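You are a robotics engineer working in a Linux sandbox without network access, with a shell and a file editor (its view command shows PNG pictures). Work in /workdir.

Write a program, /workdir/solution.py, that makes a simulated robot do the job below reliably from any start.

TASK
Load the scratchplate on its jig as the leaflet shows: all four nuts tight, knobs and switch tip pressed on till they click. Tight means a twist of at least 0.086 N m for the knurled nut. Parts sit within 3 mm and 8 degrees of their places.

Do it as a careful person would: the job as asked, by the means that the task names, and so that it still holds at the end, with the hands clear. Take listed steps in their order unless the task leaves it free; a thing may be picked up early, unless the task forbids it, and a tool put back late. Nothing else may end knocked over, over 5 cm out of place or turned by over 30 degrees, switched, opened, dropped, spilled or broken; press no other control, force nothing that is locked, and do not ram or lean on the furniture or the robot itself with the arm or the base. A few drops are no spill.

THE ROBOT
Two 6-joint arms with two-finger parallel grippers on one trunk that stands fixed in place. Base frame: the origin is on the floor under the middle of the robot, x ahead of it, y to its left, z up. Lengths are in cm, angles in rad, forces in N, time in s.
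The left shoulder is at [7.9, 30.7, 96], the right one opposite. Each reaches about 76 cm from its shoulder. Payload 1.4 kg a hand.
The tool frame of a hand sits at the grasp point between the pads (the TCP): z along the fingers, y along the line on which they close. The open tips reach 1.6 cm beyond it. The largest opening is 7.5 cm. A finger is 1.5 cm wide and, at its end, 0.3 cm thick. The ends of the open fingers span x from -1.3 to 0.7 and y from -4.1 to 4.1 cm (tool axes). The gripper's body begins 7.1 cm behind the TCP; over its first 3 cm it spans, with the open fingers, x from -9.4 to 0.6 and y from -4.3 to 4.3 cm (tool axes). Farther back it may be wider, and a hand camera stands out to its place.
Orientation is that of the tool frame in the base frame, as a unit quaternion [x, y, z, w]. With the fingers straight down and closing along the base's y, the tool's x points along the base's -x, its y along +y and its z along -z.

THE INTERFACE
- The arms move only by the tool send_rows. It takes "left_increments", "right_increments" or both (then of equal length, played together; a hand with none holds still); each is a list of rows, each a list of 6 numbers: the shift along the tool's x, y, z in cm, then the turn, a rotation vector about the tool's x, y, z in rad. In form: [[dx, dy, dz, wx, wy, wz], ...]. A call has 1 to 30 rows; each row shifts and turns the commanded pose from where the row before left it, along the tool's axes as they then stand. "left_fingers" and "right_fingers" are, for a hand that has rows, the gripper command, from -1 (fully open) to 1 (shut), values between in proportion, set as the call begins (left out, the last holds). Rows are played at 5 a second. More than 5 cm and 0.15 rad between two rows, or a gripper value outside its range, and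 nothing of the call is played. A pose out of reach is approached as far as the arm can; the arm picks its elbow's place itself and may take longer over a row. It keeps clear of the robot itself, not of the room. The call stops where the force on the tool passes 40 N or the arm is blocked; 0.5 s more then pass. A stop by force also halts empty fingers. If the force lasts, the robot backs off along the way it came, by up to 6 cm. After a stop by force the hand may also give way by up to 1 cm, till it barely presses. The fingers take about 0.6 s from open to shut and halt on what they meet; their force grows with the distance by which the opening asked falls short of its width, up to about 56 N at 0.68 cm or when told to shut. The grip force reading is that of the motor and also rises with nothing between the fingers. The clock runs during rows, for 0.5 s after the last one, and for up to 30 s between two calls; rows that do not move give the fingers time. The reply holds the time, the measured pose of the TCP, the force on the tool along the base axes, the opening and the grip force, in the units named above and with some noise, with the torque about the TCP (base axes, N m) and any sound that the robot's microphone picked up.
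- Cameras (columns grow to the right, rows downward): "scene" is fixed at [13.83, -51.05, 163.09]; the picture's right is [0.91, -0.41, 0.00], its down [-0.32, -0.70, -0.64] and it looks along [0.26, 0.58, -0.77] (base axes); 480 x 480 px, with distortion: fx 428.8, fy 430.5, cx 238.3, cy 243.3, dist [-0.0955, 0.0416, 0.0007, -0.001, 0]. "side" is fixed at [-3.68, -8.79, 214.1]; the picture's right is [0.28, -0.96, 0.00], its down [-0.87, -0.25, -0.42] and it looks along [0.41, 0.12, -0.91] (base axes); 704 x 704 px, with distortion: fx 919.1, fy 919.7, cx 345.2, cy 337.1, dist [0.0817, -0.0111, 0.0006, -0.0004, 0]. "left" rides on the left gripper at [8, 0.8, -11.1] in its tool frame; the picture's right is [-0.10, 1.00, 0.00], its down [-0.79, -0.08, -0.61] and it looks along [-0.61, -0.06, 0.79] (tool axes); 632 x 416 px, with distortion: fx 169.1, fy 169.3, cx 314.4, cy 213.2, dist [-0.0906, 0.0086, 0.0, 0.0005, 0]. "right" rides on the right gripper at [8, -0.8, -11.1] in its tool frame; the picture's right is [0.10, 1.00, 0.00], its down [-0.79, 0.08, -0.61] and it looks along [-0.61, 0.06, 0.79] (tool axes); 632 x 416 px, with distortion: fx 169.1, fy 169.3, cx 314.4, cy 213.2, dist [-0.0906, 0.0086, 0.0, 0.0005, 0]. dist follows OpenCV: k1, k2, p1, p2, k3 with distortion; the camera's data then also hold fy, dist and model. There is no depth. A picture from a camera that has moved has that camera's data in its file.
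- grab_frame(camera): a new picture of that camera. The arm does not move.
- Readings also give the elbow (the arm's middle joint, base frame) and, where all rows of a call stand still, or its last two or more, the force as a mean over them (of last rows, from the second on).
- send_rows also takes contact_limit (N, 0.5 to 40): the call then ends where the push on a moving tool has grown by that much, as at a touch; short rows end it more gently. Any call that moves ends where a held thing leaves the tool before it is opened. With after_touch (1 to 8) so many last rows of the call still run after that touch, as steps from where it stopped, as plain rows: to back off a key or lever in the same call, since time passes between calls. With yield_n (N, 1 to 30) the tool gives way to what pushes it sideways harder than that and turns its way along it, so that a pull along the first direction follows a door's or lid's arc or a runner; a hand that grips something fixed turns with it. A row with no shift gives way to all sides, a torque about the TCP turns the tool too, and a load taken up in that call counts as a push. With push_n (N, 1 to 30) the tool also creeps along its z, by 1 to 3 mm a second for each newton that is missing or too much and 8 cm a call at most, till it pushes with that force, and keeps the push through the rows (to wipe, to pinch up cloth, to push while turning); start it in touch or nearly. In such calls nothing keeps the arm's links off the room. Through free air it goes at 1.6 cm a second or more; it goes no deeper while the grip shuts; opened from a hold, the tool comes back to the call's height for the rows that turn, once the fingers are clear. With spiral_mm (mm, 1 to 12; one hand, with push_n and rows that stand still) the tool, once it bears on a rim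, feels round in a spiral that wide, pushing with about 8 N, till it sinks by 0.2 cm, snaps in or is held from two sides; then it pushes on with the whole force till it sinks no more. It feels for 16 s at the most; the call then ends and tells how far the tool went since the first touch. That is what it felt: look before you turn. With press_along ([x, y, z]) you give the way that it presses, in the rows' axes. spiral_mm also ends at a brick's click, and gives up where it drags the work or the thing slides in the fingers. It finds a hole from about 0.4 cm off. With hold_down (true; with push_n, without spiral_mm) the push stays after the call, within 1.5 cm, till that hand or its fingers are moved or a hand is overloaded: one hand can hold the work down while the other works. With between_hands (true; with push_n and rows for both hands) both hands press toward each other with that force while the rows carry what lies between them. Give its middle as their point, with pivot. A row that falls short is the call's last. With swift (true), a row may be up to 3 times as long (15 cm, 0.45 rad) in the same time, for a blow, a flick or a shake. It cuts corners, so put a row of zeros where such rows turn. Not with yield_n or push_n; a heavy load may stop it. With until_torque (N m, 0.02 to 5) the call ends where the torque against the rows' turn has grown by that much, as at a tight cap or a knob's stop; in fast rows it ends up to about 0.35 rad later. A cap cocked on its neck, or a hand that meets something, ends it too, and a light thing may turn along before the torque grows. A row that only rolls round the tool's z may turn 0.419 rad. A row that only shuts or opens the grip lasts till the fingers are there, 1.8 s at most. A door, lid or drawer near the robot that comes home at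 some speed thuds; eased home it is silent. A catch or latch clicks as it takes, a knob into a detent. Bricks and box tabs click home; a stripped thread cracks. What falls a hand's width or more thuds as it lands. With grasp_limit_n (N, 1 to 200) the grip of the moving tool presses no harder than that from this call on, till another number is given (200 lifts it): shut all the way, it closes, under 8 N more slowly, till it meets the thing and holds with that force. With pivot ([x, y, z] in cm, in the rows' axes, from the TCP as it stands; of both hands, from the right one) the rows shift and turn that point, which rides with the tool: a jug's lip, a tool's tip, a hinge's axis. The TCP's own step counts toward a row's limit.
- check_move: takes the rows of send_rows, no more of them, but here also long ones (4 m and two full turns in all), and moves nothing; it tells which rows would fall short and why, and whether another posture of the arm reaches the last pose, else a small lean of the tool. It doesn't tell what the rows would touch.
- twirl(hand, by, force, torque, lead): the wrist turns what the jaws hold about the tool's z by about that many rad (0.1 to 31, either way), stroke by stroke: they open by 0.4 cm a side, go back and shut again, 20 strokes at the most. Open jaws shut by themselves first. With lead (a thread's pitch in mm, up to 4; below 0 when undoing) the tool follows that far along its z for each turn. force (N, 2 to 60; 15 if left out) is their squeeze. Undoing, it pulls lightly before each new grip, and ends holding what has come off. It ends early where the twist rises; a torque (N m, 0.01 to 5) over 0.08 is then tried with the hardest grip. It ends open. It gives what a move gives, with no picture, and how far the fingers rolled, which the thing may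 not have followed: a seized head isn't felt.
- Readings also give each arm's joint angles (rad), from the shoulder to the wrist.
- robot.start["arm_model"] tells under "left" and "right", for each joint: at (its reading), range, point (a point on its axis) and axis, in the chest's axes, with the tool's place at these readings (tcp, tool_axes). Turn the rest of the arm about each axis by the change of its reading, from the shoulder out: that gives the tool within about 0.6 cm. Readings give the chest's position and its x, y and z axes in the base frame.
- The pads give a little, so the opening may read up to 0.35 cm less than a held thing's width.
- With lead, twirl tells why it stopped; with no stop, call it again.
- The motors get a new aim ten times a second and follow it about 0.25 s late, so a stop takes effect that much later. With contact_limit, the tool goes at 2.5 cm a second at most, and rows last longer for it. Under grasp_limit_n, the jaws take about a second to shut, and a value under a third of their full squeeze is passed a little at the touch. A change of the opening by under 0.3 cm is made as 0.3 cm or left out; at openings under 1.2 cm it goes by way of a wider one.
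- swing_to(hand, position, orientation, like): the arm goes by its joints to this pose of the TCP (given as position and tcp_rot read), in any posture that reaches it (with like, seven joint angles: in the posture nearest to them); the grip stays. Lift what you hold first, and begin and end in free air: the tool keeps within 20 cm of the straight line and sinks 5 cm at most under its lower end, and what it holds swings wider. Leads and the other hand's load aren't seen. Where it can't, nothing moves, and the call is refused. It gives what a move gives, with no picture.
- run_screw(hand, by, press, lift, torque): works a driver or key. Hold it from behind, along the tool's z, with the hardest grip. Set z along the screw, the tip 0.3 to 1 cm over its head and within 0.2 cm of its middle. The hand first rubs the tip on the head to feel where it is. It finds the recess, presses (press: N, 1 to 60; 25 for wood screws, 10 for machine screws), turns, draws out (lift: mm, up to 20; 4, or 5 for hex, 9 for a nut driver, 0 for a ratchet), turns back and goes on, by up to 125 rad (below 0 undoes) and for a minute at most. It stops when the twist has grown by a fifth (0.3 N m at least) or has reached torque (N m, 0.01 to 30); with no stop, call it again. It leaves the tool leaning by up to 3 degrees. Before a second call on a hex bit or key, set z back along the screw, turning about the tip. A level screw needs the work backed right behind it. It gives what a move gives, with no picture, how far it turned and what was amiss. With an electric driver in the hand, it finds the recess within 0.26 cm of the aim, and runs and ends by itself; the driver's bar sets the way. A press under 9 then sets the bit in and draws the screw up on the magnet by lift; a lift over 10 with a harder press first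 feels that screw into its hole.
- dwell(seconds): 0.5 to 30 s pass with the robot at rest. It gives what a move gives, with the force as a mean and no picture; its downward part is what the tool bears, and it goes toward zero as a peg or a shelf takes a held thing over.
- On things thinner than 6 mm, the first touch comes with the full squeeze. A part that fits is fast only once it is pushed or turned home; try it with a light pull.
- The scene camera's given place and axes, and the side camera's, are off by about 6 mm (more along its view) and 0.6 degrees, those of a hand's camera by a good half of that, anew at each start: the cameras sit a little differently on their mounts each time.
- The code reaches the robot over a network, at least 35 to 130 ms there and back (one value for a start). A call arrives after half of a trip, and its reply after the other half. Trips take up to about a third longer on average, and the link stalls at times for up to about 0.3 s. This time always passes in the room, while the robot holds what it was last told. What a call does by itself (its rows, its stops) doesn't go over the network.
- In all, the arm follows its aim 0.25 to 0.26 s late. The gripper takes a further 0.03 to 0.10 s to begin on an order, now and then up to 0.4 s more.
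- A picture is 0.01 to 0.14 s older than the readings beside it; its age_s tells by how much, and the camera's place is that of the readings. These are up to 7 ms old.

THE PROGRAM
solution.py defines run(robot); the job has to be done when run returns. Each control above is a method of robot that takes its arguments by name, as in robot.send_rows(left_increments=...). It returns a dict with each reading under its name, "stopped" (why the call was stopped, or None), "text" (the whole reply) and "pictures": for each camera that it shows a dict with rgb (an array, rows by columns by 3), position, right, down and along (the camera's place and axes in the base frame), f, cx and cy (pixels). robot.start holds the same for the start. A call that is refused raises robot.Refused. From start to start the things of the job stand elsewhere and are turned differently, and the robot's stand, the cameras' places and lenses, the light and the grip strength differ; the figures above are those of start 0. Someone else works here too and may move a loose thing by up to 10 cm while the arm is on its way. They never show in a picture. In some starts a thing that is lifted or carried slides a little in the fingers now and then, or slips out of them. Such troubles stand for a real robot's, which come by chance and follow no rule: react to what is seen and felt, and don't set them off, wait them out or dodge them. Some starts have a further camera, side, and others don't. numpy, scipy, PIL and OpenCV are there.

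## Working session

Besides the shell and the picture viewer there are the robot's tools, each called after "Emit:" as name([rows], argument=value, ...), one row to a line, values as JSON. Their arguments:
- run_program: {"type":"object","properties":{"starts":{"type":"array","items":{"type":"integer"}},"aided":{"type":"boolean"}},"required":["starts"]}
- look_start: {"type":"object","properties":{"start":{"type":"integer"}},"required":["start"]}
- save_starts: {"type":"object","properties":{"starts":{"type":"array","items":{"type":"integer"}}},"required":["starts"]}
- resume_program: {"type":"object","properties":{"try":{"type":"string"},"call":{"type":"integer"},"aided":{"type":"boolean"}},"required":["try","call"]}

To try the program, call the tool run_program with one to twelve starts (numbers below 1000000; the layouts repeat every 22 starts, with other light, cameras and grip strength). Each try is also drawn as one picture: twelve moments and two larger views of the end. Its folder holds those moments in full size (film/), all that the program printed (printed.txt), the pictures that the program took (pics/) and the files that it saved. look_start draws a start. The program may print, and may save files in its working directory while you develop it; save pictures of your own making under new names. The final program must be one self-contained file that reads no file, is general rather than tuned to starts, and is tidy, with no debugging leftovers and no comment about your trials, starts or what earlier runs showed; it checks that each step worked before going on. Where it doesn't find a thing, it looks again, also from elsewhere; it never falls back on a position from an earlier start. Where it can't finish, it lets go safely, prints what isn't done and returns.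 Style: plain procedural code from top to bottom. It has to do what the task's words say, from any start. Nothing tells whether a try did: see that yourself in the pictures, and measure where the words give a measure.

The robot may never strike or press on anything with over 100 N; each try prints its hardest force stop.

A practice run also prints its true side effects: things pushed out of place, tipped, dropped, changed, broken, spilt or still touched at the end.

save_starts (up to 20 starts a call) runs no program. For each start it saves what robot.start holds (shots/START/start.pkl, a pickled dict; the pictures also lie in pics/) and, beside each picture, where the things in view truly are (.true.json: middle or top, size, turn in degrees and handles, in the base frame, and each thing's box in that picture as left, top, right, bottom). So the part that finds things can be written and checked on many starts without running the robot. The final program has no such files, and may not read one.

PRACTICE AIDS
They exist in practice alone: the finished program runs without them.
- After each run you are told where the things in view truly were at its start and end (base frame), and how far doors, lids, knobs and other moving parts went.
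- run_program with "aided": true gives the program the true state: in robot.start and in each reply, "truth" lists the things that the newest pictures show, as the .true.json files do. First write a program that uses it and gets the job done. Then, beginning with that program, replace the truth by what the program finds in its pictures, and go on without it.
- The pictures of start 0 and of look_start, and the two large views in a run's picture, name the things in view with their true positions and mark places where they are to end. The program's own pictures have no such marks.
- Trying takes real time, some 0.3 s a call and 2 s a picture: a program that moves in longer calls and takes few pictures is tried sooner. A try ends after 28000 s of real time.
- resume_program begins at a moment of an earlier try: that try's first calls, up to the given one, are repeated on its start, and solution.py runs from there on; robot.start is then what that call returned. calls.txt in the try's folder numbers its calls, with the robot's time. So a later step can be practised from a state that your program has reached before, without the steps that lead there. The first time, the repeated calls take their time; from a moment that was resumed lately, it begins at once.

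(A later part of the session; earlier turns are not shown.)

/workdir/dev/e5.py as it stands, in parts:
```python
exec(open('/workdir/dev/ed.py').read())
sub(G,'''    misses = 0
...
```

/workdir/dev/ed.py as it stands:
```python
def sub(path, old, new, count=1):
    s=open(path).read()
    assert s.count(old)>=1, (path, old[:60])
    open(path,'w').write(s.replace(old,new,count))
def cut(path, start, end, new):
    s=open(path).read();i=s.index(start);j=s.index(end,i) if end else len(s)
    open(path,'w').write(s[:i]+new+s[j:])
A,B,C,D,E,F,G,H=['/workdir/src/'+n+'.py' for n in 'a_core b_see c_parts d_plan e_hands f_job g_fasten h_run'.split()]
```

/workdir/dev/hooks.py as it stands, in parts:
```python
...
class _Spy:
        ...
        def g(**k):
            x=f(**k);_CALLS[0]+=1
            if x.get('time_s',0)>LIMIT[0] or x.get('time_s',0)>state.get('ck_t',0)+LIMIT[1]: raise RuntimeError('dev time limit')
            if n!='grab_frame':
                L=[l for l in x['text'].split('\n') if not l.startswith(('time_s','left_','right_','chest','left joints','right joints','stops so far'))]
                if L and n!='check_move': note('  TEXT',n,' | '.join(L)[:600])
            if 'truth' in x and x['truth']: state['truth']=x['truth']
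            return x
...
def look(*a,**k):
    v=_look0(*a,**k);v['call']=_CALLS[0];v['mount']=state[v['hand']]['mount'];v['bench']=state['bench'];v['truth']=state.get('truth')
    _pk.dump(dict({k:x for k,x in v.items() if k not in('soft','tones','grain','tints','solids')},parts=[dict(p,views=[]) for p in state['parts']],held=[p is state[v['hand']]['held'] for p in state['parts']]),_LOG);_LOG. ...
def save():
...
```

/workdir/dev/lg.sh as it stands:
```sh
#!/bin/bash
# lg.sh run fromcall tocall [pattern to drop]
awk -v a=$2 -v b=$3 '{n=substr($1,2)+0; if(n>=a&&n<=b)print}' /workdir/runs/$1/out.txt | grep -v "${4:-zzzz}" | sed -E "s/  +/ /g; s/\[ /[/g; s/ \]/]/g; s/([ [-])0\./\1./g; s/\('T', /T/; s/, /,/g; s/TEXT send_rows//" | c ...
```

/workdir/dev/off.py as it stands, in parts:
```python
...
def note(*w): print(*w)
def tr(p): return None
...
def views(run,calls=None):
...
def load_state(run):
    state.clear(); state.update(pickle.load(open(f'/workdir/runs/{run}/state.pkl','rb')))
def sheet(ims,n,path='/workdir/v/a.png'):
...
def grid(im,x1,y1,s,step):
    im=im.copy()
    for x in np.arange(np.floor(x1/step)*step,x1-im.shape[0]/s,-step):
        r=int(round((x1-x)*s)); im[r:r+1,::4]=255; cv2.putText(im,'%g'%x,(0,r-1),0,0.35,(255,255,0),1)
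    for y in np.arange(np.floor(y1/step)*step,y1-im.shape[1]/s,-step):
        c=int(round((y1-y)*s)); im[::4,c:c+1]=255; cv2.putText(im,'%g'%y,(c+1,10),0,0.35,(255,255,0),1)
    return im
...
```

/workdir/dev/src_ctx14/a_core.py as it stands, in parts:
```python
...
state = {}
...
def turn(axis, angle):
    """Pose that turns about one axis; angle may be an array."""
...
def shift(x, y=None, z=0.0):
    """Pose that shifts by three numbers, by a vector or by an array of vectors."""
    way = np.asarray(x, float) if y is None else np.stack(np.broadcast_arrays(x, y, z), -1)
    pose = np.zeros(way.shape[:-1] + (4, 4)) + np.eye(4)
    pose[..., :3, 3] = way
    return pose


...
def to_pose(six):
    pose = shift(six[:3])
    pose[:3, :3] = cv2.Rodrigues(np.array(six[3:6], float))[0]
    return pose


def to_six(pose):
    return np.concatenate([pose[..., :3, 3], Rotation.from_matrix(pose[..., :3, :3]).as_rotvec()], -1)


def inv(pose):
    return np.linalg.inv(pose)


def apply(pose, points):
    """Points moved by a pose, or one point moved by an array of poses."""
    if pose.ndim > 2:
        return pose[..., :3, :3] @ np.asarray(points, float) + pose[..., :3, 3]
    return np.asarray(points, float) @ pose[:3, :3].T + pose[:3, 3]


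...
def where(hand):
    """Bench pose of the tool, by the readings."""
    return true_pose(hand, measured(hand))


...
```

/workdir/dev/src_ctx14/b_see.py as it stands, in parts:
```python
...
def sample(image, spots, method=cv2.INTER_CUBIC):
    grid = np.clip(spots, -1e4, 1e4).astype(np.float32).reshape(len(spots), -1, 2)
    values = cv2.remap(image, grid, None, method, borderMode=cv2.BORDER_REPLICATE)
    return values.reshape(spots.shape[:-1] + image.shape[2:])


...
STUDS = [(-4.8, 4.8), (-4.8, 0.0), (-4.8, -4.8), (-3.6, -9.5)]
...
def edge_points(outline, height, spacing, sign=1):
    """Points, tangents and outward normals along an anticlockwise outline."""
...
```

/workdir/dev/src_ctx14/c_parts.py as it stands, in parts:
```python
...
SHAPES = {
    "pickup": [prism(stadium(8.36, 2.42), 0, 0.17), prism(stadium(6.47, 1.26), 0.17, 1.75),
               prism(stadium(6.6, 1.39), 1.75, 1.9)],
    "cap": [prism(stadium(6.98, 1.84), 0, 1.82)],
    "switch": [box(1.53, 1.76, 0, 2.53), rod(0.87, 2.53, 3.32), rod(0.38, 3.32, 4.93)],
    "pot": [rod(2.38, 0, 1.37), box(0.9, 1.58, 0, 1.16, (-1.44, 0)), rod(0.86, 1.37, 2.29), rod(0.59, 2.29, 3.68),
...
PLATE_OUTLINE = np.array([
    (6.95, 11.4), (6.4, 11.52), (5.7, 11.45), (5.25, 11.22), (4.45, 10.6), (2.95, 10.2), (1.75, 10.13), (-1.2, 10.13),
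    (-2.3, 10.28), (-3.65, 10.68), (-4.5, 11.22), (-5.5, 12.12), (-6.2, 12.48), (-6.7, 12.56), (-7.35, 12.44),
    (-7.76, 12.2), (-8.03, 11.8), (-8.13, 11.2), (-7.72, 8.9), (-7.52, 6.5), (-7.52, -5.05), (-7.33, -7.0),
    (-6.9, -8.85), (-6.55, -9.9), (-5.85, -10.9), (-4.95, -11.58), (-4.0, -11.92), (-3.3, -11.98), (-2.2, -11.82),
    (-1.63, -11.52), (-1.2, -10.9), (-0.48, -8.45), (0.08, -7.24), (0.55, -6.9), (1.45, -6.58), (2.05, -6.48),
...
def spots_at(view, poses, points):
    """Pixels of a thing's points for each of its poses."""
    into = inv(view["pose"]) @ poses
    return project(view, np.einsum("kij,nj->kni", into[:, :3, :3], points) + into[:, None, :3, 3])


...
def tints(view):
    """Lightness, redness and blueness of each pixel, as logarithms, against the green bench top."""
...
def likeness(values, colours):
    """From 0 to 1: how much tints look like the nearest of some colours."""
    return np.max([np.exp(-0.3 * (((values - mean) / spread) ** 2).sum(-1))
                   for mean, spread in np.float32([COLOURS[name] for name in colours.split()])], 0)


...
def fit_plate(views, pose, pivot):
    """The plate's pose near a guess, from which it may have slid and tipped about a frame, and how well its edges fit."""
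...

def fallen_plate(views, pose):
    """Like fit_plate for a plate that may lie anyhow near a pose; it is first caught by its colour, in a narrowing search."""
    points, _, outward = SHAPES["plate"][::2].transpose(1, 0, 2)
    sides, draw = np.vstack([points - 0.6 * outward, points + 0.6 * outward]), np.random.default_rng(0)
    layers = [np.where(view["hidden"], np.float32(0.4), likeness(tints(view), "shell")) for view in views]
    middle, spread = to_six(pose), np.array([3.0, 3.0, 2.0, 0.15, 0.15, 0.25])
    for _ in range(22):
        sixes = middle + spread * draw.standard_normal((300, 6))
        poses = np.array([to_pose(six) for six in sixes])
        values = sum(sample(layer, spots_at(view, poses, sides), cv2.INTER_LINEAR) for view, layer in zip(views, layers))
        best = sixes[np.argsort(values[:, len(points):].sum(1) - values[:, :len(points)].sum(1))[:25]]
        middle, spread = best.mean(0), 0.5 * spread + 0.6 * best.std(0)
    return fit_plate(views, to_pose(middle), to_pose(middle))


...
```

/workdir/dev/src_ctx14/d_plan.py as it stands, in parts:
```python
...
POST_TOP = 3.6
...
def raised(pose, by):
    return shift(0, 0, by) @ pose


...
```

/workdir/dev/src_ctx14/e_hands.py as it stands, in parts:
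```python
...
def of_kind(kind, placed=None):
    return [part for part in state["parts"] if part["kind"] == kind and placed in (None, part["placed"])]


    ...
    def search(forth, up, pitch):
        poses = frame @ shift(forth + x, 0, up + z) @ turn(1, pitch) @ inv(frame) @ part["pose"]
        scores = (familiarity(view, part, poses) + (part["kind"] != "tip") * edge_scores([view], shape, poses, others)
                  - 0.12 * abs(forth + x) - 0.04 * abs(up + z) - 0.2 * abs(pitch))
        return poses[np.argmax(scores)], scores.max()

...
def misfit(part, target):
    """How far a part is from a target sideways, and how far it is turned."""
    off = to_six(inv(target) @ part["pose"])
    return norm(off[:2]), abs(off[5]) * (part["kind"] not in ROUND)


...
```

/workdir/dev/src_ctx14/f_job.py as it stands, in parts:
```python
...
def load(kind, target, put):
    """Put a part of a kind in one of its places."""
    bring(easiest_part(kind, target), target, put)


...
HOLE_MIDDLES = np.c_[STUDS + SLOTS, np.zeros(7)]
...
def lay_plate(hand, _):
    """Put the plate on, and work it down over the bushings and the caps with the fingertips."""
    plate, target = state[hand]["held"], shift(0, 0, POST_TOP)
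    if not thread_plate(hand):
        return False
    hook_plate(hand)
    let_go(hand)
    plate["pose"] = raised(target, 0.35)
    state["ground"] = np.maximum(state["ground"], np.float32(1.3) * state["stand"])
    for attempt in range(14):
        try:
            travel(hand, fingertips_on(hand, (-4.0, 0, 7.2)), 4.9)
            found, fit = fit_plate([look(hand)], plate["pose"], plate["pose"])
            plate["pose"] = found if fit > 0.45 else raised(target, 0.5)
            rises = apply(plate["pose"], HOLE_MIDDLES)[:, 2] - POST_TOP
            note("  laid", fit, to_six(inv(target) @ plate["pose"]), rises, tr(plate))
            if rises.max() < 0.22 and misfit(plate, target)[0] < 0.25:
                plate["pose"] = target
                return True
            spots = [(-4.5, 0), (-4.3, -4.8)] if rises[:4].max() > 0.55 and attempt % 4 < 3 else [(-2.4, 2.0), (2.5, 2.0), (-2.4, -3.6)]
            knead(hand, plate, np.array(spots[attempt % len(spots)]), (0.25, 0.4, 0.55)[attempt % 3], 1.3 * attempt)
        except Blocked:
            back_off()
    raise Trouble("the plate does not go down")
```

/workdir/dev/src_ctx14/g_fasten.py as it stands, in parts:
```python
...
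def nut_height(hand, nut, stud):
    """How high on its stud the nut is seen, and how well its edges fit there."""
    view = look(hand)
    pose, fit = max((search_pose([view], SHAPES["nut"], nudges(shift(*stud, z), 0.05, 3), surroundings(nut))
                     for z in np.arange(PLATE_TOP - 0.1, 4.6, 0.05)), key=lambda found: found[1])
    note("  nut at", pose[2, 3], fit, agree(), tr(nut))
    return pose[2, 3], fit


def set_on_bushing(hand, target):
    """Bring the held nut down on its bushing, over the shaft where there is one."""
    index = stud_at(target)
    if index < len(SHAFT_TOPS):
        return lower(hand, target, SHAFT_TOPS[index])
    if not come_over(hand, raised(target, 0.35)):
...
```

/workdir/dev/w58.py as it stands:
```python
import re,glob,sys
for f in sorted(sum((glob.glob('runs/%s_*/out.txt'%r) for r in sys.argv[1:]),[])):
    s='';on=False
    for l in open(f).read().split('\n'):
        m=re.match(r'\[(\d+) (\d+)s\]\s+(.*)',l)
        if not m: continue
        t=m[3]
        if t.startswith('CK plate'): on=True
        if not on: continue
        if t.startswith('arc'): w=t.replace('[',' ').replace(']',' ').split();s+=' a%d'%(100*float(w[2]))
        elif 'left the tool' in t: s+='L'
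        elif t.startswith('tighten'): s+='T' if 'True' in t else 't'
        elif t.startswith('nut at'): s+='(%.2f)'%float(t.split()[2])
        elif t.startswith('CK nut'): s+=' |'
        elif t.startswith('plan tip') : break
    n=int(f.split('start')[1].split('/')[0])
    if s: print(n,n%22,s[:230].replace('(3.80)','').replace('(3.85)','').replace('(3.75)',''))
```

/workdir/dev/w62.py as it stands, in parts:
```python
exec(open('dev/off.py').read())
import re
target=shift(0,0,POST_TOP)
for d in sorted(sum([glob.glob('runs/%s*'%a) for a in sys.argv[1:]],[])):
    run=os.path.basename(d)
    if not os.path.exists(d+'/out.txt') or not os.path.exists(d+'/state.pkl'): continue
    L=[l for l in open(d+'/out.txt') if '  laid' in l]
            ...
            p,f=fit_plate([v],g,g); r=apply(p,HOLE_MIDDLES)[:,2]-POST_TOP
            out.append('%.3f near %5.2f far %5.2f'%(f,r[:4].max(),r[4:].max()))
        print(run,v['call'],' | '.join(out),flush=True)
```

```bash
cd /workdir && cat > dev/w63.py <<'E'
exec(open('dev/off.py').read())
import re
target=shift(0,0,POST_TOP)
def by_colour(view,band,holes):
    rows=SHAPES["plate"] if holes else edge_points(PLATE_OUTLINE,0.15,0.4)
    points,_,outward=rows.transpose(1,0,2)
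    sides=np.vstack([points-band*outward,points+band*outward])
    layer=np.where(view["hidden"],np.float32(0.4),likeness(tints(view),"shell"))
    z,pitch,roll=(g.ravel() for g in np.meshgrid(np.arange(-0.1,1.3,0.05),np.arange(-0.2,0.03,0.01),np.arange(-0.06,0.061,0.015)))
    poses=shift(-4.8,0,POST_TOP+z)@turn(1,pitch)@turn(0,roll)@shift(4.8,0,0)
    values=sample(layer,spots_at(view,poses,sides),cv2.INTER_LINEAR)
    s=(values[:,:len(points)]-values[:,len(points):]).mean(1)
    return poses[np.argmax(s)],s.max()
for d in sorted(sum([glob.glob('runs/%s*'%a) for a in sys.argv[1:]],[])):
    run=os.path.basename(d)
    if not os.path.exists(d+'/out.txt') or not os.path.exists(d+'/state.pkl'): continue
    L=[l for l in open(d+'/out.txt') if '  laid' in l]
    if not L: continue
    calls=[int(re.match(r'\[(\d+)',l).group(1)) for l in L]
    try: load_state(run); V=views(run,calls)
    except Exception as e: print(run,e); continue
    for v,l in zip(V,L):
        state['parts']=v['parts']; plate=of_kind('plate')[0]
        out=[]
        for band,holes in ((0.25,0),(0.4,0)):
            p,f=by_colour(v,band,holes); r=apply(p,HOLE_MIDDLES)[:,2]-POST_TOP
            out.append('%.3f near %5.2f far %5.2f'%(f,r[:4].max(),r[4:].max()))
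        p,f=fit_plate([v],p,p); r=apply(p,HOLE_MIDDLES)[:,2]-POST_TOP
        out.append('%.3f near %5.2f far %5.2f'%(f,r[:4].max(),r[4:].max()))
        print(run,v['call'],' | '.join(out),l.strip()[-16:] if "'T'" in l else '',flush=True)
E
python3 dev/w63.py 030 032 038 041
```

```text
030_start100 262 0.442 near  0.01 far  0.07 | 0.484 near -0.04 far  0.02 | 0.578 near  0.16 far  0.18 , 0, [3.6, 3.8])
030_start102 354 0.428 near -0.05 far -0.05 | 0.479 near -0.05 far -0.05 | 0.660 near  0.10 far  0.07 , 0, [3.6, 3.8])
030_start103 265 0.459 near  0.00 far -0.00 | 0.518 near -0.09 far -0.03 | 0.596 near  0.08 far  0.07 , 0, [3.6, 3.8])
030_start49 330 0.430 near -0.09 far -0.03 | 0.483 near -0.05 far -0.05 | 0.643 near  0.07 far  0.08 , 0, [3.6, 3.8])
030_start67 446 0.060 near  0.21 far  0.97 | 0.097 near  0.36 far  0.30 | 0.752 near  2.22 far  0.92  10, [3.4, 6.6])
030_start67 453 0.413 near -0.04 far  0.02 | 0.465 near -0.04 far  0.02 | 0.557 near  0.15 far  0.17 , 0, [3.6, 3.8])
030_start72 363 0.412 near -0.04 far  0.02 | 0.460 near  0.05 far  0.05 | 0.592 near  0.18 far  0.15 , 0, [3.6, 3.8])
030_start74 249 0.445 near  0.00 far -0.00 | 0.488 near  0.00 far -0.00 | 0.694 near  0.10 far  0.10 , 0, [3.6, 3.8])
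030_start76 343 0.441 near -0.05 far -0.05 | 0.500 near  0.09 far  0.00 | 0.692 near  0.09 far  0.08 , 0, [3.6, 3.8])
030_start90 438 0.405 near -0.09 far -0.03 | 0.459 near -0.09 far -0.03 | 0.555 near  0.04 far  0.08 , 0, [3.6, 3.8])
030_start95 427 0.183 near  1.44 far  2.12 | 0.233 near  1.29 far  2.40 | 0.544 near  2.64 far  1.73 , 8, [3.9, 7.1])
030_start95 434 0.431 near -0.05 far -0.05 | 0.483 near -0.05 far -0.05 | 0.667 near  0.10 far  0.10 , 0, [3.6, 3.8])
030_start99 344 0.122 near  1.47 far  1.45 | 0.155 near  1.54 far  1.92 | 0.435 near  2.90 far  1.98 , 8, [4.1, 7.1])
030_start99 354 0.050 near  1.26 far  0.84 | 0.069 near  1.35 far  0.87 | 0.739 near  2.70 far  1.71 , 8, [3.9, 7.1])
030_start99 363 0.181 near  2.00 far  2.63 | 0.231 near  1.16 far  0.86 | 0.385 near  0.92 far  0.71 , 1, [4.2, 4.9])
030_start99 369 0.233 near  1.68 far  1.97 | 0.356 near  1.03 far  0.88 | 0.661 near  1.04 far  0.89 , 1, [4.2, 4.8])
030_start99 375 0.362 near  1.08 far  0.93 | 0.431 near  1.03 far  0.88 | 0.645 near  1.01 far  0.96 , 1, [4.2, 4.8])
030_start99 382 0.394 near -0.04 far  0.02 | 0.449 near -0.04 far  0.02 | 0.583 near  0.14 far  0.18 , 0, [3.6, 3.8])
032_start103 244 0.453 near -0.05 far -0.05 | 0.516 near -0.09 far -0.03 | 0.589 near  0.06 far  0.06 , 0, [3.6, 3.8])
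032_start104 324 0.439 near  0.00 far -0.00 | 0.494 near -0.09 far -0.03 | 0.663 near  0.09 far  0.11 , 0, [3.6, 3.8])
032_start105 350 0.424 near  0.00 far -0.00 | 0.477 near -0.05 far -0.05 | 0.697 near  0.14 far  0.09 , 0, [3.6, 3.8])
032_start107 275 0.449 near  0.16 far  0.46 | 0.505 near  0.02 far  0.39 | 0.633 near  0.29 far  0.53 , 3, [3.5, 4.5])
032_start107 282 0.455 near  0.00 far -0.00 | 0.510 near -0.09 far -0.03 | 0.664 near  0.14 far  0.12 , 0, [3.6, 3.8])
032_start108 273 0.420 near  0.00 far -0.00 | 0.475 near  0.00 far -0.00 | 0.639 near  0.12 far  0.16 , 0, [3.6, 3.8])
032_start114 426 0.415 near -0.04 far  0.02 | 0.461 near -0.05 far -0.05 | 0.584 near  0.08 far  0.14 , 0, [3.6, 3.8])
032_start119 490 0.407 near -0.05 far -0.05 | 0.462 near  0.00 far -0.00 | 0.672 near  0.09 far  0.14 , 0, [3.6, 3.8])
032_start123 392 0.445 near -0.04 far  0.02 | 0.497 near -0.04 far  0.02 | 0.630 near  0.13 far  0.13 , 0, [3.6, 3.8])
032_start72 433 0.432 near  0.05 far  0.05 | 0.468 near  0.15 far  0.08 | 0.611 near  0.17 far  0.16 , 0, [3.6, 3.8])
032_start97 389 0.410 near  0.00 far -0.00 | 0.457 near  0.00 far -0.00 | 0.615 near  0.11 far  0.13 , 0, [3.6, 3.8])
038_start198 322 0.410 near  0.10 far  0.08 | 0.472 near -0.09 far -0.03 | 0.631 near  0.16 far  0.15 
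038_start200 390 0.414 near -0.04 far  0.02 | 0.461 near  0.05 far  0.05 | 0.611 near  0.11 far  0.12 
038_start201 329 0.447 near  0.44 far  1.11 | 0.491 near  0.54 far  1.14 | 0.670 near  0.54 far  1.19 
038_start201 336 0.432 near -0.09 far -0.03 | 0.486 near -0.09 far -0.03 | 0.676 near  0.12 far  0.12 
038_start201 343 0.436 near  0.05 far  0.03 | 0.492 near  0.05 far  0.03 | 0.683 near  0.13 far  0.13 
038_start201 350 0.428 near -0.09 far -0.03 | 0.482 near -0.09 far -0.03 | 0.691 near  0.05 far  0.12 
038_start201 358 0.428 near -0.09 far -0.03 | 0.486 near -0.09 far -0.03 | 0.671 near  0.04 far  0.12 
038_start202 317 0.431 near  0.05 far  0.05 | 0.474 near  0.05 far  0.05 | 0.596 near  0.16 far  0.16 
038_start203 334 0.451 near  0.00 far -0.00 | 0.508 near -0.09 far -0.03 | 0.619 near  0.15 far  0.13 
038_start204 351 0.412 near  0.00 far -0.00 | 0.458 near  0.00 far -0.00 | 0.551 near  0.11 far  0.12 
038_start205 295 0.415 near -0.05 far -0.05 | 0.477 near -0.09 far -0.03 | 0.623 near  0.07 far  0.08 
038_start206 253 0.419 near  0.00 far -0.00 | 0.466 near  0.00 far -0.00 | 0.627 near  0.11 far  0.11 
038_start207 320 0.424 near  0.00 far -0.00 | 0.482 near  0.00 far -0.00 | 0.605 near  0.12 far  0.11 
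038_start208 384 0.456 near  0.00 far -0.00 | 0.506 near -0.09 far -0.03 | 0.740 near  0.15 far  0.15 
038_start209 309 0.402 near -0.04 far  0.02 | 0.451 near -0.04 far  0.02 | 0.611 near  0.11 far  0.13 
041_start210 428 0.405 near  0.21 far  0.49 | 0.465 near  0.11 far  0.41 | 0.622 near  0.25 far  0.56 
041_start210 435 0.410 near -0.04 far  0.02 | 0.472 near -0.04 far  0.02 | 0.546 near  0.11 far  0.39 
041_start210 442 0.403 near  0.01 far  0.07 | 0.462 near  0.01 far  0.07 | 0.608 near  0.13 far  0.40 
041_start210 448 0.397 near -0.09 far -0.03 | 0.470 near -0.09 far -0.03 | 0.582 near  0.09 far  0.10 
041_start210 454 0.396 near -0.04 far  0.02 | 0.462 near -0.04 far  0.02 | 0.542 near  0.05 far  0.39 
041_start210 461 0.401 near  0.01 far  0.07 | 0.462 near  0.01 far  0.07 | 0.604 near  0.11 far  0.37 
041_start210 468 0.411 near -0.04 far  0.02 | 0.465 near -0.04 far  0.02 | 0.511 near  0.06 far  0.13 
041_start210 474 0.412 near  0.01 far  0.07 | 0.472 near  0.01 far  0.07 | 0.587 near  0.09 far  0.37 
041_start210 480 0.422 near -0.09 far -0.03 | 0.474 near -0.04 far  0.02 | 0.544 near  0.08 far  0.11 
041_start210 486 0.413 near -0.09 far -0.03 | 0.471 near -0.09 far -0.03 | 0.554 near  0.07 far  0.10 
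041_start210 492 0.413 near -0.04 far  0.02 | 0.471 near -0.04 far  0.02 | 0.611 near  0.04 far  0.35 
041_start210 499 0.422 near -0.04 far  0.02 | 0.477 near  0.01 far  0.07 | 0.600 near  0.09 far  0.40 
041_start210 505 0.398 near  0.01 far  0.07 | 0.456 near  0.01 far  0.07 | 0.597 near  0.14 far  0.39 
041_start210 511 0.427 near  0.01 far  0.07 | 0.480 near  0.01 far  0.07 | 0.576 near  0.11 far  0.40 
041_start211 428 0.433 near  0.00 far -0.00 | 0.486 near -0.09 far -0.03 | 0.530 near  0.05 far  0.09 
041_start212 260 0.407 near  0.05 far  0.05 | 0.449 near -0.04 far  0.02 | 0.693 near  0.09 far  0.08 
041_start213 251 0.475 near  0.05 far  0.05 | 0.529 near -0.09 far -0.03 | 0.683 near  0.13 far  0.14 
041_start214 303 0.438 near  0.00 far -0.00 | 0.488 near -0.09 far -0.03 | 0.663 near  0.10 far  0.08 
041_start215 254 0.421 near  0.00 far -0.00 | 0.466 near -0.09 far -0.03 | 0.702 near  0.13 far  0.13 
041_start216 270 0.433 near  0.05 far  0.05 | 0.475 near  0.05 far  0.05 | 0.655 near  0.21 far  0.17 
041_start217 372 0.438 near -0.09 far -0.03 | 0.502 near -0.09 far -0.03 | 0.693 near  0.12 far  0.11 
041_start218 315 0.438 near  0.05 far  0.05 | 0.489 near  0.05 far  0.05 | 0.616 near  0.16 far  0.18 
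041_start219 327 0.427 near -0.09 far -0.03 | 0.474 near -0.09 far -0.03 | 0.674 near  0.14 far  0.18 
041_start220 309 0.420 near  0.00 far -0.00 | 0.463 near -0.09 far -0.03 | 0.562 near  0.11 far  0.08 
041_start221 457 0.421 near -0.04 far  0.02 | 0.470 near -0.04 far  0.02 | 0.531 near  0.10 far  0.14 
```

```bash
cd /workdir && cat > /tmp/e1.py <<'E'
exec(open('/workdir/dev/ed.py').read())
sub(C,'''def fallen_plate(views, pose):
    """Like fit_plate for a plate that may lie anyhow near a pose; it is first caught by its colour, in a narrowing search."""
    points, _, outward = SHAPES["plate"][::2].transpose(1, 0, 2)
    sides, draw = np.vstack([points - 0.6 * outward, points + 0.6 * outward]), np.random.default_rng(0)
    layers = [np.where(view["hidden"], np.float32(0.4), likeness(tints(view), "shell")) for view in views]
    middle, spread = to_six(pose), np.array([3.0, 3.0, 2.0, 0.15, 0.15, 0.25])
    for _ in range(22):
        sixes = middle + spread * draw.standard_normal((300, 6))
        poses = np.array([to_pose(six) for six in sixes])
        values = sum(sample(layer, spots_at(view, poses, sides), cv2.INTER_LINEAR) for view, layer in zip(views, layers))
        best = sixes[np.argsort(values[:, len(points):].sum(1) - values[:, :len(points)].sum(1))[:25]]
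''','''def plate_colour(view, poses, edges, band):
    """For each of some poses: how much more a view has the plate's colour a band's width inside its edges than outside."""
    if "shell" not in view:
        view["shell"] = np.where(view["hidden"], np.float32(0.4), likeness(tints(view), "shell"))
    inside, outside = (sample(view["shell"], spots_at(view, poses, edges[:, 0] + way * edges[:, 2]), cv2.INTER_LINEAR)
                       for way in (-band, band))
    return (inside - outside).mean(1)


def threaded_plate(view):
    """The likeliest pose of a plate that has the studs in its holes, by its colour, and how well that fits."""
    rise, pitch, roll = (grid.ravel() for grid in np.meshgrid(
        np.arange(-0.1, 1.3, 0.05), np.arange(-0.2, 0.03, 0.01), np.arange(-0.06, 0.061, 0.015)))
    poses = shift(*STUDS[1], POST_TOP + rise) @ turn(1, pitch) @ turn(0, roll) @ inv(shift(*STUDS[1]))
    scores = plate_colour(view, poses, edge_points(PLATE_OUTLINE, 0.15, 0.4), 0.25)
    return poses[np.argmax(scores)], float(scores.max())


def fallen_plate(views, pose):
    """Like fit_plate for a plate that may lie anyhow near a pose; it is first caught by its colour, in a narrowing search."""
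    middle, spread, draw = to_six(pose), np.array([3.0, 3.0, 2.0, 0.15, 0.15, 0.25]), np.random.default_rng(0)
    for _ in range(22):
        sixes = middle + spread * draw.standard_normal((300, 6))
        poses = np.array([to_pose(six) for six in sixes])
        best = sixes[np.argsort(-sum(plate_colour(view, poses, SHAPES["plate"][::2], 0.6) for view in views))[:25]]
''')
sub(F,'''            found, fit = fit_plate([look(hand)], plate["pose"], plate["pose"])
            plate["pose"] = found if fit > 0.45 else raised(target, 0.5)
            rises = apply(plate["pose"], HOLE_MIDDLES)[:, 2] - POST_TOP
            note("  laid", fit, to_six(inv(target) @ plate["pose"]), rises, tr(plate))
            if rises.max() < 0.22 and misfit(plate, target)[0] < 0.25:
                plate["pose"] = target
                return True
''','''            view = look(hand)
            guess, fit = threaded_plate(view)
            note("  laid", fit, apply(guess, HOLE_MIDDLES)[:, 2] - POST_TOP, tr(plate))
            if fit > 0.28 and apply(guess, HOLE_MIDDLES)[:, 2].max() < POST_TOP + 0.25:
                plate["pose"] = target
                return True
            guess = guess if fit > 0.28 else plate["pose"]
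            found, fit = fit_plate([view], guess, guess)
            plate["pose"] = found if fit > 0.45 else raised(target, 0.5)
            rises = apply(plate["pose"], HOLE_MIDDLES)[:, 2] - POST_TOP
            note("  edges", fit, to_six(inv(target) @ plate["pose"]), rises)
''')
E
python3 /tmp/e1.py && sed -i "s/not in('soft','tones','grain','tints','solids')/not in('soft','tones','grain','tints','solids','shell')/" dev/hooks.py && cat > dev/w64.py <<'E'
exec(open('dev/off.py').read())
import re
for d in sorted(sum([glob.glob('runs/%s*'%a) for a in sys.argv[1:]],[])):
    run=os.path.basename(d)
    if not os.path.exists(d+'/out.txt') or not os.path.exists(d+'/state.pkl'): continue
    L=[l for l in open(d+'/out.txt') if '  laid' in l]
    if not L: continue
    calls=[int(re.match(r'\[(\d+)',l).group(1)) for l in L]
    try: load_state(run); V=views(run,calls)
    except Exception as e: print(run,e); continue
    o=[]
    for v in V:
        p,f=threaded_plate(v); o.append('%.2f/%.2f'%(f,(apply(p,HOLE_MIDDLES)[:,2]-POST_TOP).max()))
    print(run,*o,end=' ; ')
E
python3 dev/w64.py 019 023 024 041_start210; echo; grep -l fallen_plate dev/w*.py
```

```text
019_start42 0.40/1.00 0.26/1.17 0.22/1.17 0.25/1.17 0.25/1.17 0.19/1.39 0.19/1.39 0.21/1.22 ; 023_start44 0.42/-0.05 ; 023_start48 0.45/0.05 ; 023_start64 0.39/0.97 0.31/0.92 0.32/0.87 0.40/-0.05 ; 024_start70 0.41/-0.03 ; 024_start71 0.44/0.00 ; 024_start74 0.44/0.00 ; 024_start76 0.45/0.09 ; 024_start79 0.43/0.05 ; 024_start84 0.44/0.00 ; 024_start86 0.46/0.00 ; 024_start87 0.43/0.02 ; 041_start210 0.40/0.49 0.41/0.02 0.40/0.07 0.40/-0.03 0.40/0.02 0.40/0.07 0.41/0.02 0.41/0.07 0.42/-0.03 0.41/-0.03 0.41/0.02 0.42/0.02 0.40/0.07 0.43/0.07 ; 
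dev/w55.py
```

```bash
cd /workdir && for s in 211 212 213 214 215 216 217 218 219 220 221; do echo "== $s: $(grep 'CK' runs/041_start$s/out.txt | awk '{gsub(/\[/,"",$1); printf "%s:%d ", substr($4,1,3), $1-p; p=$1}')"; grep -h "DROPPED\|BLOCKED\|TEXT" runs/041_start$s/out.txt | grep -v "heard\|torque\|stopped: None" | cut -c1-170 | head -8; done; python3 dev/w58.py 041
```

```text
== 211: pic:66 pic:79 pic:23 cap:24 cap:22 cap:29 pot:16 pot:73 jac:23 swi:21 pla:52 nut:69 nut:64 nut:81 nut:109 tip:73 kno:37 kno:26 
[715 1514s]   TEXT send_rows stopped in row 7 (left hand): the held thing left the tool; the commanded pose is now the measured one
[717 1520s]   TEXT send_rows stopped in row 7 (left hand): the held thing left the tool; the commanded pose is now the measured one
[719 1525s]   TEXT send_rows stopped in row 7 (left hand): the held thing left the tool; the commanded pose is now the measured one
[729 1541s]   TEXT send_rows stopped in row 7 (left hand): the held thing left the tool; the commanded pose is now the measured one
[731 1546s]   TEXT send_rows stopped in row 7 (left hand): the held thing left the tool; the commanded pose is now the measured one
[733 1551s]   TEXT send_rows stopped in row 7 (left hand): the held thing left the tool; the commanded pose is now the measured one
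== 212: pic:62 pic:18 pic:20 cap:17 cap:19 cap:17 pot:18 pot:17 jac:23 swi:24 pla:25 nut:69 nut:67 nut:63 nut:72 tip:79 kno:23 kno:26 
[515 1184s]   TEXT send_rows stopped in row 10 (left hand): the held thing left the tool; the commanded pose is now the measured one
== 213: pic:58 pic:16 pic:23 cap:20 cap:23 cap:16 pot:20 pot:21 jac:16 swi:16 pla:22 nut:66 nut:69 nut:65 nut:84 tip:84 kno:21 kno:58 
[507 1113s]   TEXT send_rows stopped in row 2 (left hand): the held thing left the tool; the commanded pose is now the measured one
[519 1142s]   TEXT send_rows stopped in row 3 (left hand): the held thing left the tool; the commanded pose is now the measured one
[529 1157s]   TEXT send_rows stopped in row 7 (left hand): the held thing left the tool; the commanded pose is now the measured one
== 214: pic:63 pic:20 pic:67 cap:19 cap:16 cap:17 pot:16 pot:21 jac:23 swi:18 pla:23 nut:65 nut:70 nut:65 nut:84 tip:72 kno:29 kno:22 
[559 1224s]   TEXT send_rows stopped in row 10 (left hand): the held thing left the tool; the commanded pose is now the measured one
[561 1230s]   TEXT send_rows stopped in row 6 (left hand): the held thing left the tool; the commanded pose is now the measured one
[563 1235s]   TEXT send_rows stopped in row 8 (left hand): the held thing left the tool; the commanded pose is now the measured one
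== 215: pic:60 pic:15 pic:39 cap:15 cap:19 cap:17 pot:15 pot:17 jac:16 swi:17 pla:24 nut:65 nut:68 nut:61 nut:79 tip:45 kno:27 kno:21 
[507 1197s]   TEXT send_rows stopped in row 10 (left hand): the held thing left the tool; the commanded pose is now the measured one
[509 1203s]   TEXT send_rows stopped in row 7 (left hand): the held thing left the tool; the commanded pose is now the measured one
[511 1208s]   TEXT send_rows stopped in row 9 (left hand): the held thing left the tool; the commanded pose is now the measured one
== 216: pic:64 pic:30 pic:20 cap:21 cap:18 cap:20 pot:18 pot:19 jac:15 swi:18 pla:27 nut:61 nut:61 nut:59 nut:67 a:31 tip:28 kno:25 kno:21 
[549 1270s] BLOCKED a pose is out of reach
== 217: pic:64 pic:22 pic:40 cap:23 cap:23 cap:17 pot:37 pot:22 jac:17 swi:80 pla:27 nut:63 nut:69 nut:68 nut:73 
== 218: pic:59 pic:32 pic:30 cap:17 cap:21 cap:21 pot:17 pot:49 jac:18 swi:26 pla:25 nut:68 nut:70 nut:75 nut:99 tip:52 kno:28 kno:37 
[603 1360s]   TEXT send_rows stopped in row 7 (left hand): the held thing left the tool; the commanded pose is now the measured one
[605 1365s]   TEXT send_rows stopped in row 5 (left hand): the held thing left the tool; the commanded pose is now the measured one
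[607 1370s]   TEXT send_rows stopped in row 5 (left hand): the held thing left the tool; the commanded pose is now the measured one
[609 1374s]   TEXT send_rows stopped in row 5 (left hand): the held thing left the tool; the commanded pose is now the measured one
== 219: pic:64 pic:17 pic:26 cap:18 cap:23 cap:24 pot:44 pot:38 jac:20 swi:26 pla:27 nut:73 nut:74 nut:66 nut:74 tip:48 kno:22 kno:24 
[593 1372s]   TEXT send_rows stopped in row 10 (left hand): the held thing left the tool; the commanded pose is now the measured one
[595 1379s]   TEXT send_rows stopped in row 9 (left hand): the held thing left the tool; the commanded pose is now the measured one
[597 1385s]   TEXT send_rows stopped in row 9 (left hand): the held thing left the tool; the commanded pose is now the measured one
== 220: pic:64 pic:21 pic:48 cap:17 cap:21 cap:28 pot:17 pot:16 jac:17 swi:22 pla:38 nut:63 nut:64 nut:64 nut:75 tip:71 kno:24 kno:33 
[553 1291s]   TEXT send_rows stopped in row 10 (left hand): the held thing left the tool; the commanded pose is now the measured one
[557 1304s]   TEXT send_rows stopped in row 10 (left hand): the held thing left the tool; the commanded pose is now the measured one
== 221: pic:105 pic:24 pic:89 cap:17 cap:24 cap:18 pot:66 pot:36 jac:17 swi:16 pla:45 nut:71 nut:80 nut:84 nut:92 tip:88 kno:26 kno:23 
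[762 1650s]   TEXT send_rows stopped in row 7 (left hand): the held thing left the tool; the commanded pose is now the measured one
[764 1655s]   TEXT send_rows stopped in row 3 (left hand): the held thing left the tool; the commanded pose is now the measured one
[766 1659s]   TEXT send_rows stopped in row 7 (left hand): the held thing left the tool; the commanded pose is now the measured one
[770 1669s]   TEXT send_rows stopped in row 7 (left hand): the held thing left the tool; the commanded pose is now the measured one
[774 1679s]   TEXT send_rows stopped in row 7 (left hand): the held thing left the tool; the commanded pose is now the measured one
211 13  a30tttTT | a35ttTT | a40ttttTtT | a50LLL(3.95) a50LLL(3.90) a50TtT |
212 14  a10tttttTttT | a10tttTtT | a10ttTtT | a10LTtttT |
213 15  a10ttTttT | a10tttTtT | a15ttTT | a30LTttLt(3.90) a30tLtT(3.90) |
214 16  a10tttTT | a10tttTtT | a10tttTtT | a10LLL a10T a10tT |
215 17  a10tttTT | a10tttTttT | a10ttTtT | a10LLL a10TT |
216 18  a10tttTT | a10ttTtT | a10ttTT | a10TT |
217 19  a10tttTT | a15tttTT | a15ttTT | a35TT(3.95) |
218 20  a35tttTtT | a35tttTT(3.90) | a35ttttTtT | a45LLLL(3.90) a45TT(3.95) |
219 21  a10tttTttT | a10tttTttT | a15ttTttT | a25LLL a25TT(3.90) |
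220 0  a15tttTT | a10tttTT | a10tttTT | a15LL a15TT |
221 1  a40ttttTT | a45tttttTtT | a45ttttTT(3.90) | a60LLLLLTT(3.95) |
```

```bash
cd /workdir && W=190 dev/lg.sh 041_start214 505 600 "align\|back"; W=190 dev/lg.sh 041_start221 700 800 "align\|back"
```

```text
[505 1086s] pick nut left [. .2 -.]
[506 1086s] fit .536 .599 [-.076 -.021 -. . . -.] (65,69)
[508 1090s] lag [-.052 .001 -.057 .001 .001 .001] width 1.5 1.52 25.8 None
[509 1090s] held [.016 .015 .062 .001 . .] (61,67)
[511 1094s] slid? .43193612 .43193612 .0 .796 .807 [.12 . .09] [-3.608 -9.508 5.977] None
[521 1112s] arc [. .1 .] .974 -1.426
[524 1120s] depth .794
[559 1224s]  stopped in row 10 (left hand): the held thing left the tool; the commanded pose is now the measured one
[561 1230s]  stopped in row 6 (left hand): the held thing left the tool; the commanded pose is now the measured one
[563 1235s]  stopped in row 8 (left hand): the held thing left the tool; the commanded pose is now the measured one
[567 1242s] nut at 3.8 .617 (97,97) None
[567 1242s] arc [. .1 .] .974 -1.426
[570 1247s] depth .793
[571 1247s]  stopped in row 10 (left hand): the torque grew by the amount asked; the commanded pose is now the measured one
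[571 1250s] tighten .503 True 1.4 -.21 [. -. .]
[576 1257s] nut at 3.75 .597 (96,97) None
[576 1257s] arc [. .1 .] .974 -1.426
[580 1263s] depth .794
[581 1266s] tighten .5 False 1.43 .04 [-.074 .026 -.156]
[583 1272s] tighten .5 True 1.45 .4 [.166 .166 .034]
[587 1276s] nut at 3.75 .616 (85,85) None
[587 1276s] CK nut [.101 .1 .106 .005 -.008 .015]
[594 1290s] tip [0,1] .061 [-24.798 -38.535 .42] [-.856 .517 .] [(0.03835674002766609,np.float64(1.0))]
[594 1290s] plan tip left False -1.725
[596 1302s] pick tip left [-.543 .15 .]
[597 1302s] tip .082 [. .035 .006 -.009 . .]
[599 1306s] lag [-.037 .017 -.02 -.002 .003 .001] width .8 .84 41.3 None
[600 1306s] held [.04 -.002 .005 -.002 .003 .001] (33,39)
[701 1504s] slid? .8525456 .8525456 .0 1.386 1.391 [-. . .09] [-3.523 -9.482 6.026] None
[708 1518s] arc [. .6 .] .514 -1.086
[713 1530s] depth 1.408
[762 1650s]  stopped in row 7 (left hand): the held thing left the tool; the commanded pose is now the measured one
[764 1655s]  stopped in row 3 (left hand): the held thing left the tool; the commanded pose is now the measured one
[766 1659s]  stopped in row 7 (left hand): the held thing left the tool; the commanded pose is now the measured one
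[770 1669s]  stopped in row 7 (left hand): the held thing left the tool; the commanded pose is now the measured one
[774 1679s]  stopped in row 7 (left hand): the held thing left the tool; the commanded pose is now the measured one
[778 1694s] tighten 1.0 True 1.42 .24 [-.001 -.075 .094]
[780 1701s] tighten .5 True 1.42 .29 [-.281 -.124 .03]
[784 1705s] nut at 3.95 .362 (77,80) None
[784 1705s] CK nut [.164 -.147 .059 .01 -.003 -.004]
[794 1728s] tip [2,1] .058 [-10.772 -37.613 .42] [.36 .933 .] [(0.021931661292910576,np.float64(-1.0))]
[794 1728s] plan tip left False -3.255
[796 1735s] pick tip left [-.368 .85 .]
[797 1735s] tip .093 [. -.052 .02 .001 -. -.]
[799 1740s] lag [-.007 -.091 -.037 -. .003 -.] width 1.55 1.55 39.1 None
[800 1740s] held [.013 . .047 . .003 .001] (29,59)
```

```bash
cd /workdir && cat dev/w53.py; echo ------; cat dev/w54.py; echo ------; cat dev/x4.py; python3 - <<'E'
import pickle
s=pickle.load(open('/workdir/shots/19/start.pkl','rb'))
for j in s['arm_model']['left']['joints'] if 'joints' in s['arm_model']['left'] else s['arm_model']['left'].items(): print(j)
E
```

```text
exec(open('dev/off.py').read())
state.clear();state.update(pickle.load(open('runs/032_start107/ck555.pkl','rb')))
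tip=of_kind('tip')[0]
BODY_PROBES=np.vstack([BODY_PROBES,[(x,y,-6.6) for x in (0.7,-1,-3) for y in (-5,5)]])
print('bench',to_six(state['bench']),[ (p['kind'],p['placed']) for p in state['parts'] if not p['placed']])
for stage in (0,1):
  if stage==1: state['parts']=[p for p in state['parts'] if not p['placed']]
  maps=height_maps(tip)
  for x,y in eval(sys.argv[1]):
    out=[]
    for hand in SIDE:
        sk,be,la=(g.ravel() for g in np.meshgrid(np.arange(-1.0,1.01,0.1),np.arange(-0.9,0.91,0.1),np.arange(-0.3,1.3,0.05),indexing='ij'))
        R=turn(2,sk)@turn(0,be)@turn(1,-la)@DOWN@shift(-TIP_CORNER)
        op=1.3
        pts=np.vstack([on_finger(TIP_PROBES,s,op) for s in (1,-1)])
        low=np.einsum('kij,nj->kni',R[:,:3,:3],pts)[...,2].min(1)+R[:,2,3]
        T=shift(x-0.3*np.cos(sk),y-0.3*np.sin(sk),0.05-low)@R
        room=arm_room(hand,T);g=np.flatnonzero(room>-0.02)
        if len(g):
            c=clearance(T[g],op,maps);g=g[c>0]
        for k in g: out.append((abs(sk[k])+abs(be[k]),hand,sk[k],be[k],la[k],room[k]))
    print(stage,x,y,len(out),[(h[0],round(s,1),round(b,1),round(l,2),round(r,2)) for _,h,s,b,l,r in sorted(out)[:4]])
------
exec(open('dev/off.py').read())
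state.clear();state.update(pickle.load(open('runs/032_start107/ck555.pkl','rb')))
tip=of_kind('tip')[0]
BODY_PROBES=np.vstack([BODY_PROBES,[(x,y,-6.6) for x in (0.7,-1,-3) for y in (-5,5)]])
for stage in (0,1):
  if stage==1: state['parts']=[p for p in state['parts'] if not p['placed']]
  maps=height_maps(tip)
  for x,y,z in eval(sys.argv[1]):
    out=[]
    for hand in ['left']:
      for side in (1,-1):
        he,be,la=(g.ravel() for g in np.meshgrid(-side*(np.pi/2+np.arange(-0.6,0.61,0.1)),side*np.arange(0.6,1.3,0.03),np.arange(-0.3,0.61,0.1),indexing='ij'))
        R=hand_pose((0,0,0),he,la,be)@shift(0.45,0.28*side)
        T=shift(x,y,z)@R
        room=arm_room(hand,T);g=np.flatnonzero(room>0.05)
        if len(g):
            c=clearance(T[g],0,maps);g=g[c>0]
        o=[(abs(abs(he[k])-np.pi/2)+0.3*abs(la[k])-0.1*room[k],he[k],be[k],la[k],room[k]) for k in g]
        out.append((len(o),['%.2f %.2f %.1f r%.2f'%q[1:] for q in sorted(o)[:2]]))
    print(stage,x,y,z,out)
------
def main(robot):
    resume(robot,'035_start41/ck42.pkl',42);LIMIT[1]=900
    tip=of_kind('tip')[0];tip['pose']=resting('tip',13.5,-13.53,0.02)
    hand='left'
    def T(h,b,off): return hand_pose(centre_of('tip',tip['pose'])+off,h,0,b)@shift(0.45,0.28*np.sign(b))
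    for off,b,depth in (((-0.1,0,.42),0.78,1.0),((1.0,0,.15),0.8,0.0)):
        travel(hand,raised(T(-2.15,b,off),1.3),0.0);v=look(hand);find_again(tip,v);note('tip',centre_of('tip',tip['pose']),v['agree'])
        tool=T(-2.15,b,off);note('room',arm_room(hand,tool[None]));settle(hand,raised(tool,0.6),within=0.08)
        glide(hand,[tool]*4,np.linspace(0,depth,4),0.5);v=look(hand,False);note('depth',lag(hand),corner_of(v['tool']),reading(hand,'ft_force'),v['agree'])
        for k in range(1,5):
            glide(hand,shift(np.outer(np.linspace(k-1,k,4)*0.4,(-0.94,-0.34,0)))@tool,depth,0.5);v=look(hand,False);note('drag',k,lag(hand),corner_of(v['tool']),reading(hand,'ft_force'))
        move(hand,raised(state[hand]['aim'],2.0),step=0.6);v=look(hand);tip['pose']=fit_tip([v],tip['pose'])[0];note('now',centre_of('tip',tip['pose']),tip['pose'][:3,2])
('at', [0.23544, 0.17558, 0.0, 1.51582, 1.45019, 1.57254, 0.23335])
('range', [[-2.58309, 3.01942], [-1.53589, 2.05949], [0.0, 0.0], [0.03491, 3.05433], [-1.53589, 1.53589], [0.03491, 3.10669], [-2.05949, 2.05949]])
('point', [[6.0, 30.0, -4.09], [7.94, 29.53, 0.0], [7.94, 29.53, 0.0], [12.43, 28.45, 25.99], [36.78, 22.61, 29.0], [40.62, 21.69, 21.6], [36.78, 22.62, 18.07]])
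('axis', [[0.0, 0.0, -1.0], [0.2333, 0.9724, 0.0], [0.0, 0.0, 0.0], [0.2333, 0.9724, 0.0], [0.2333, 0.9724, 0.0], [0.9724, -0.2333, -0.0001], [-0.0003, -0.0016, 1.0]])
('slides', [False, False, False, False, False, False, False])
('tcp', [32.39, 22.65, 4.97])
('tool_axes', [[-1.0, 0.0021, -0.0003], [0.0021, 1.0, 0.0017], [0.0003, 0.0016, -1.0]])
```

```bash
cd /workdir && awk '/CK nut/{c++} c>=4' runs/041_start217/out.txt | cut -c1-200 | head -70
```

```text
[645 1416s] CK nut [0. 0. 0. 0. 0. 0.]
[676 1454s] plan tip left None -43.59
[679 1470s] stroke tip left [-2.208 -0.     0.8  ] [-1.663 -0.689  0.   ] None
[680 1470s]   tip 0.0 [ 0.     0.181 -0.013 -0.008 -0.    -0.   ]
[684 1479s]   stroked [-0.199  0.064 -0.067]
[692 1492s]   now [ 13.015 -13.682   0.42 ] [ 0.994 -0.106 -0.   ] None
[722 1529s] plan tip left None -43.003
[723 1542s] stroke tip left [-2.113 -0.     0.8  ] [-0.609 -0.793  0.   ] None
[724 1542s]   tip 0.0 [ 0.     0.013  0.057 -0.068  0.     0.   ]
[728 1550s]   stroked [-0.145 -0.061  0.023]
[736 1564s]   now [ 12.981 -13.823   0.42 ] [ 0.998 -0.07  -0.   ] None
[766 1601s] plan tip left None -42.97
[767 1613s] stroke tip left [-2.113 -0.     0.8  ] [-0.609 -0.793  0.   ] None
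[768 1613s]   tip 0.0 [-0.     0.109  0.081 -0.025 -0.    -0.   ]
[771 1620s]   stroked [-0.223 -0.073  0.037]
[779 1634s]   now [ 12.92  -13.791   0.42 ] [ 0.998 -0.065 -0.   ] None
[809 1670s] plan tip left None -42.967
[810 1683s] stroke tip left [-2.114 -0.     0.8  ] [-0.609 -0.793  0.   ] None
[811 1683s]   tip 0.0 [-0.     0.08   0.007 -0.064 -0.    -0.   ]
[814 1689s]   stroked [-0.077  0.019  0.071]
[822 1703s]   now [ 12.911 -13.851   0.42 ] [ 0.998 -0.062 -0.   ] None
[831 1714s] plan tip left None -43.409
[832 1726s] stroke tip left [-2.111  0.     0.8  ] [-0.793 -0.609  0.   ] None
[833 1726s]   tip 0.0 [-0.    -0.126  0.1   -0.316 -0.    -0.   ]
[837 1736s]   stroked [-0.016  0.071 -0.009]
[866 1775s]   now [ 12.702 -13.867   0.42 ] [ 1.     0.022 -0.   ] None
[896 1811s] plan tip left None -42.739
[898 1828s] stroke tip left [-2.116  0.     0.8  ] [-0.609 -0.793  0.   ] None
[899 1828s]   tip 0.0 [-0.     0.114  0.029 -0.109 -0.    -0.   ]
[902 1834s]   stroked [-0.181 -0.07   0.031]
[910 1847s]   now [ 12.738 -13.941   0.42 ] [-0.997  0.082  0.   ] None
[940 1883s] plan tip left None -42.695
[942 1899s] stroke tip left [-2.116 -0.     0.8  ] [-0.609 -0.793  0.   ] None
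[943 1899s]   tip 0.0 [ 0.     0.235 -0.019  0.081 -0.    -0.   ]
[945 1904s]   stroked [-0.047  0.133  0.084]
[953 1918s]   now [ 12.754 -13.93    0.42 ] [-0.995  0.1    0.   ] None
[983 1954s] plan tip left None -42.696
[985 1970s] stroke tip left [-2.116 -0.     0.8  ] [-0.609 -0.793  0.   ] None
[986 1970s]   tip 0.0 [ 0.     0.044 -0.057 -0.087 -0.     0.   ]
[988 1974s]   stroked [-0.109 -0.05   0.006]
[996 1988s]   now [ 12.673 -13.956   0.42 ] [-0.998  0.057  0.   ] None
[1026 2024s] plan tip left None -40.946
[1027 2024s] Traceback (most recent call last):
  File "solution.py", line 2783, in run
    try: main(_Spy(robot))
         ~~~~^^^^^^^^^^^^^
  File "solution.py", line 2743, in run
    load(*step)
    ~~~~^^^^^^^
  File "solution.py", line 2422, in load
    bring(easiest_part(kind, target), target, put)
    ~~~~~^^^^^^^^^^^^^^^^^^^^^^^^^^^^^^^^^^^^^^^^^
  File "solution.py", line 2314, in bring
    stroke(part, plan)
    ~~~~~~^^^^^^^^^^^^
  File "solution.py", line 2277, in stroke
    travel(hand, raised(part["pose"] @ plan["approach"], 1.3), 0.0)
    ~~~~~~^^^^^^^^^^^^^^^^^^^^^^^^^^^^^^^^^^^^^^^^^^^^^^^^^^^^^^^^^
  File "solution.py", line 1561, in travel
    if settle(hand, *poses, within=0.15, **options) if settled else move(hand, *poses, **options):
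       ~~~~~~^^^^^^^^^^^^^^^^^^^^^^^^^^^^^^^^^^^^^^
  File "solution.py", line 344, in settle
    if not move(hand, *poses, shake=4, **options):
           ~~~~^^^^^^^^^^^^^^^^^^^^^^^^^^^^^^^^^^
  File "solution.py", line 303, in move
    return play(hand, [arm["command"]] * wait + reads + reads[-1:] * rest, **options)
  File "solution.py", line 243, in play
    state["reply"] = state["robot"].send_rows(**{hand + "_increments": rows}, **options)
                     ~~~~~~~~~~~~~~~~~~~~~~~~^^^^^^^^^^^^^^^^^^^^^^^^^^^^^^^^^^^^^^^^^^^
  File "solution.py", line 2763, in g
```

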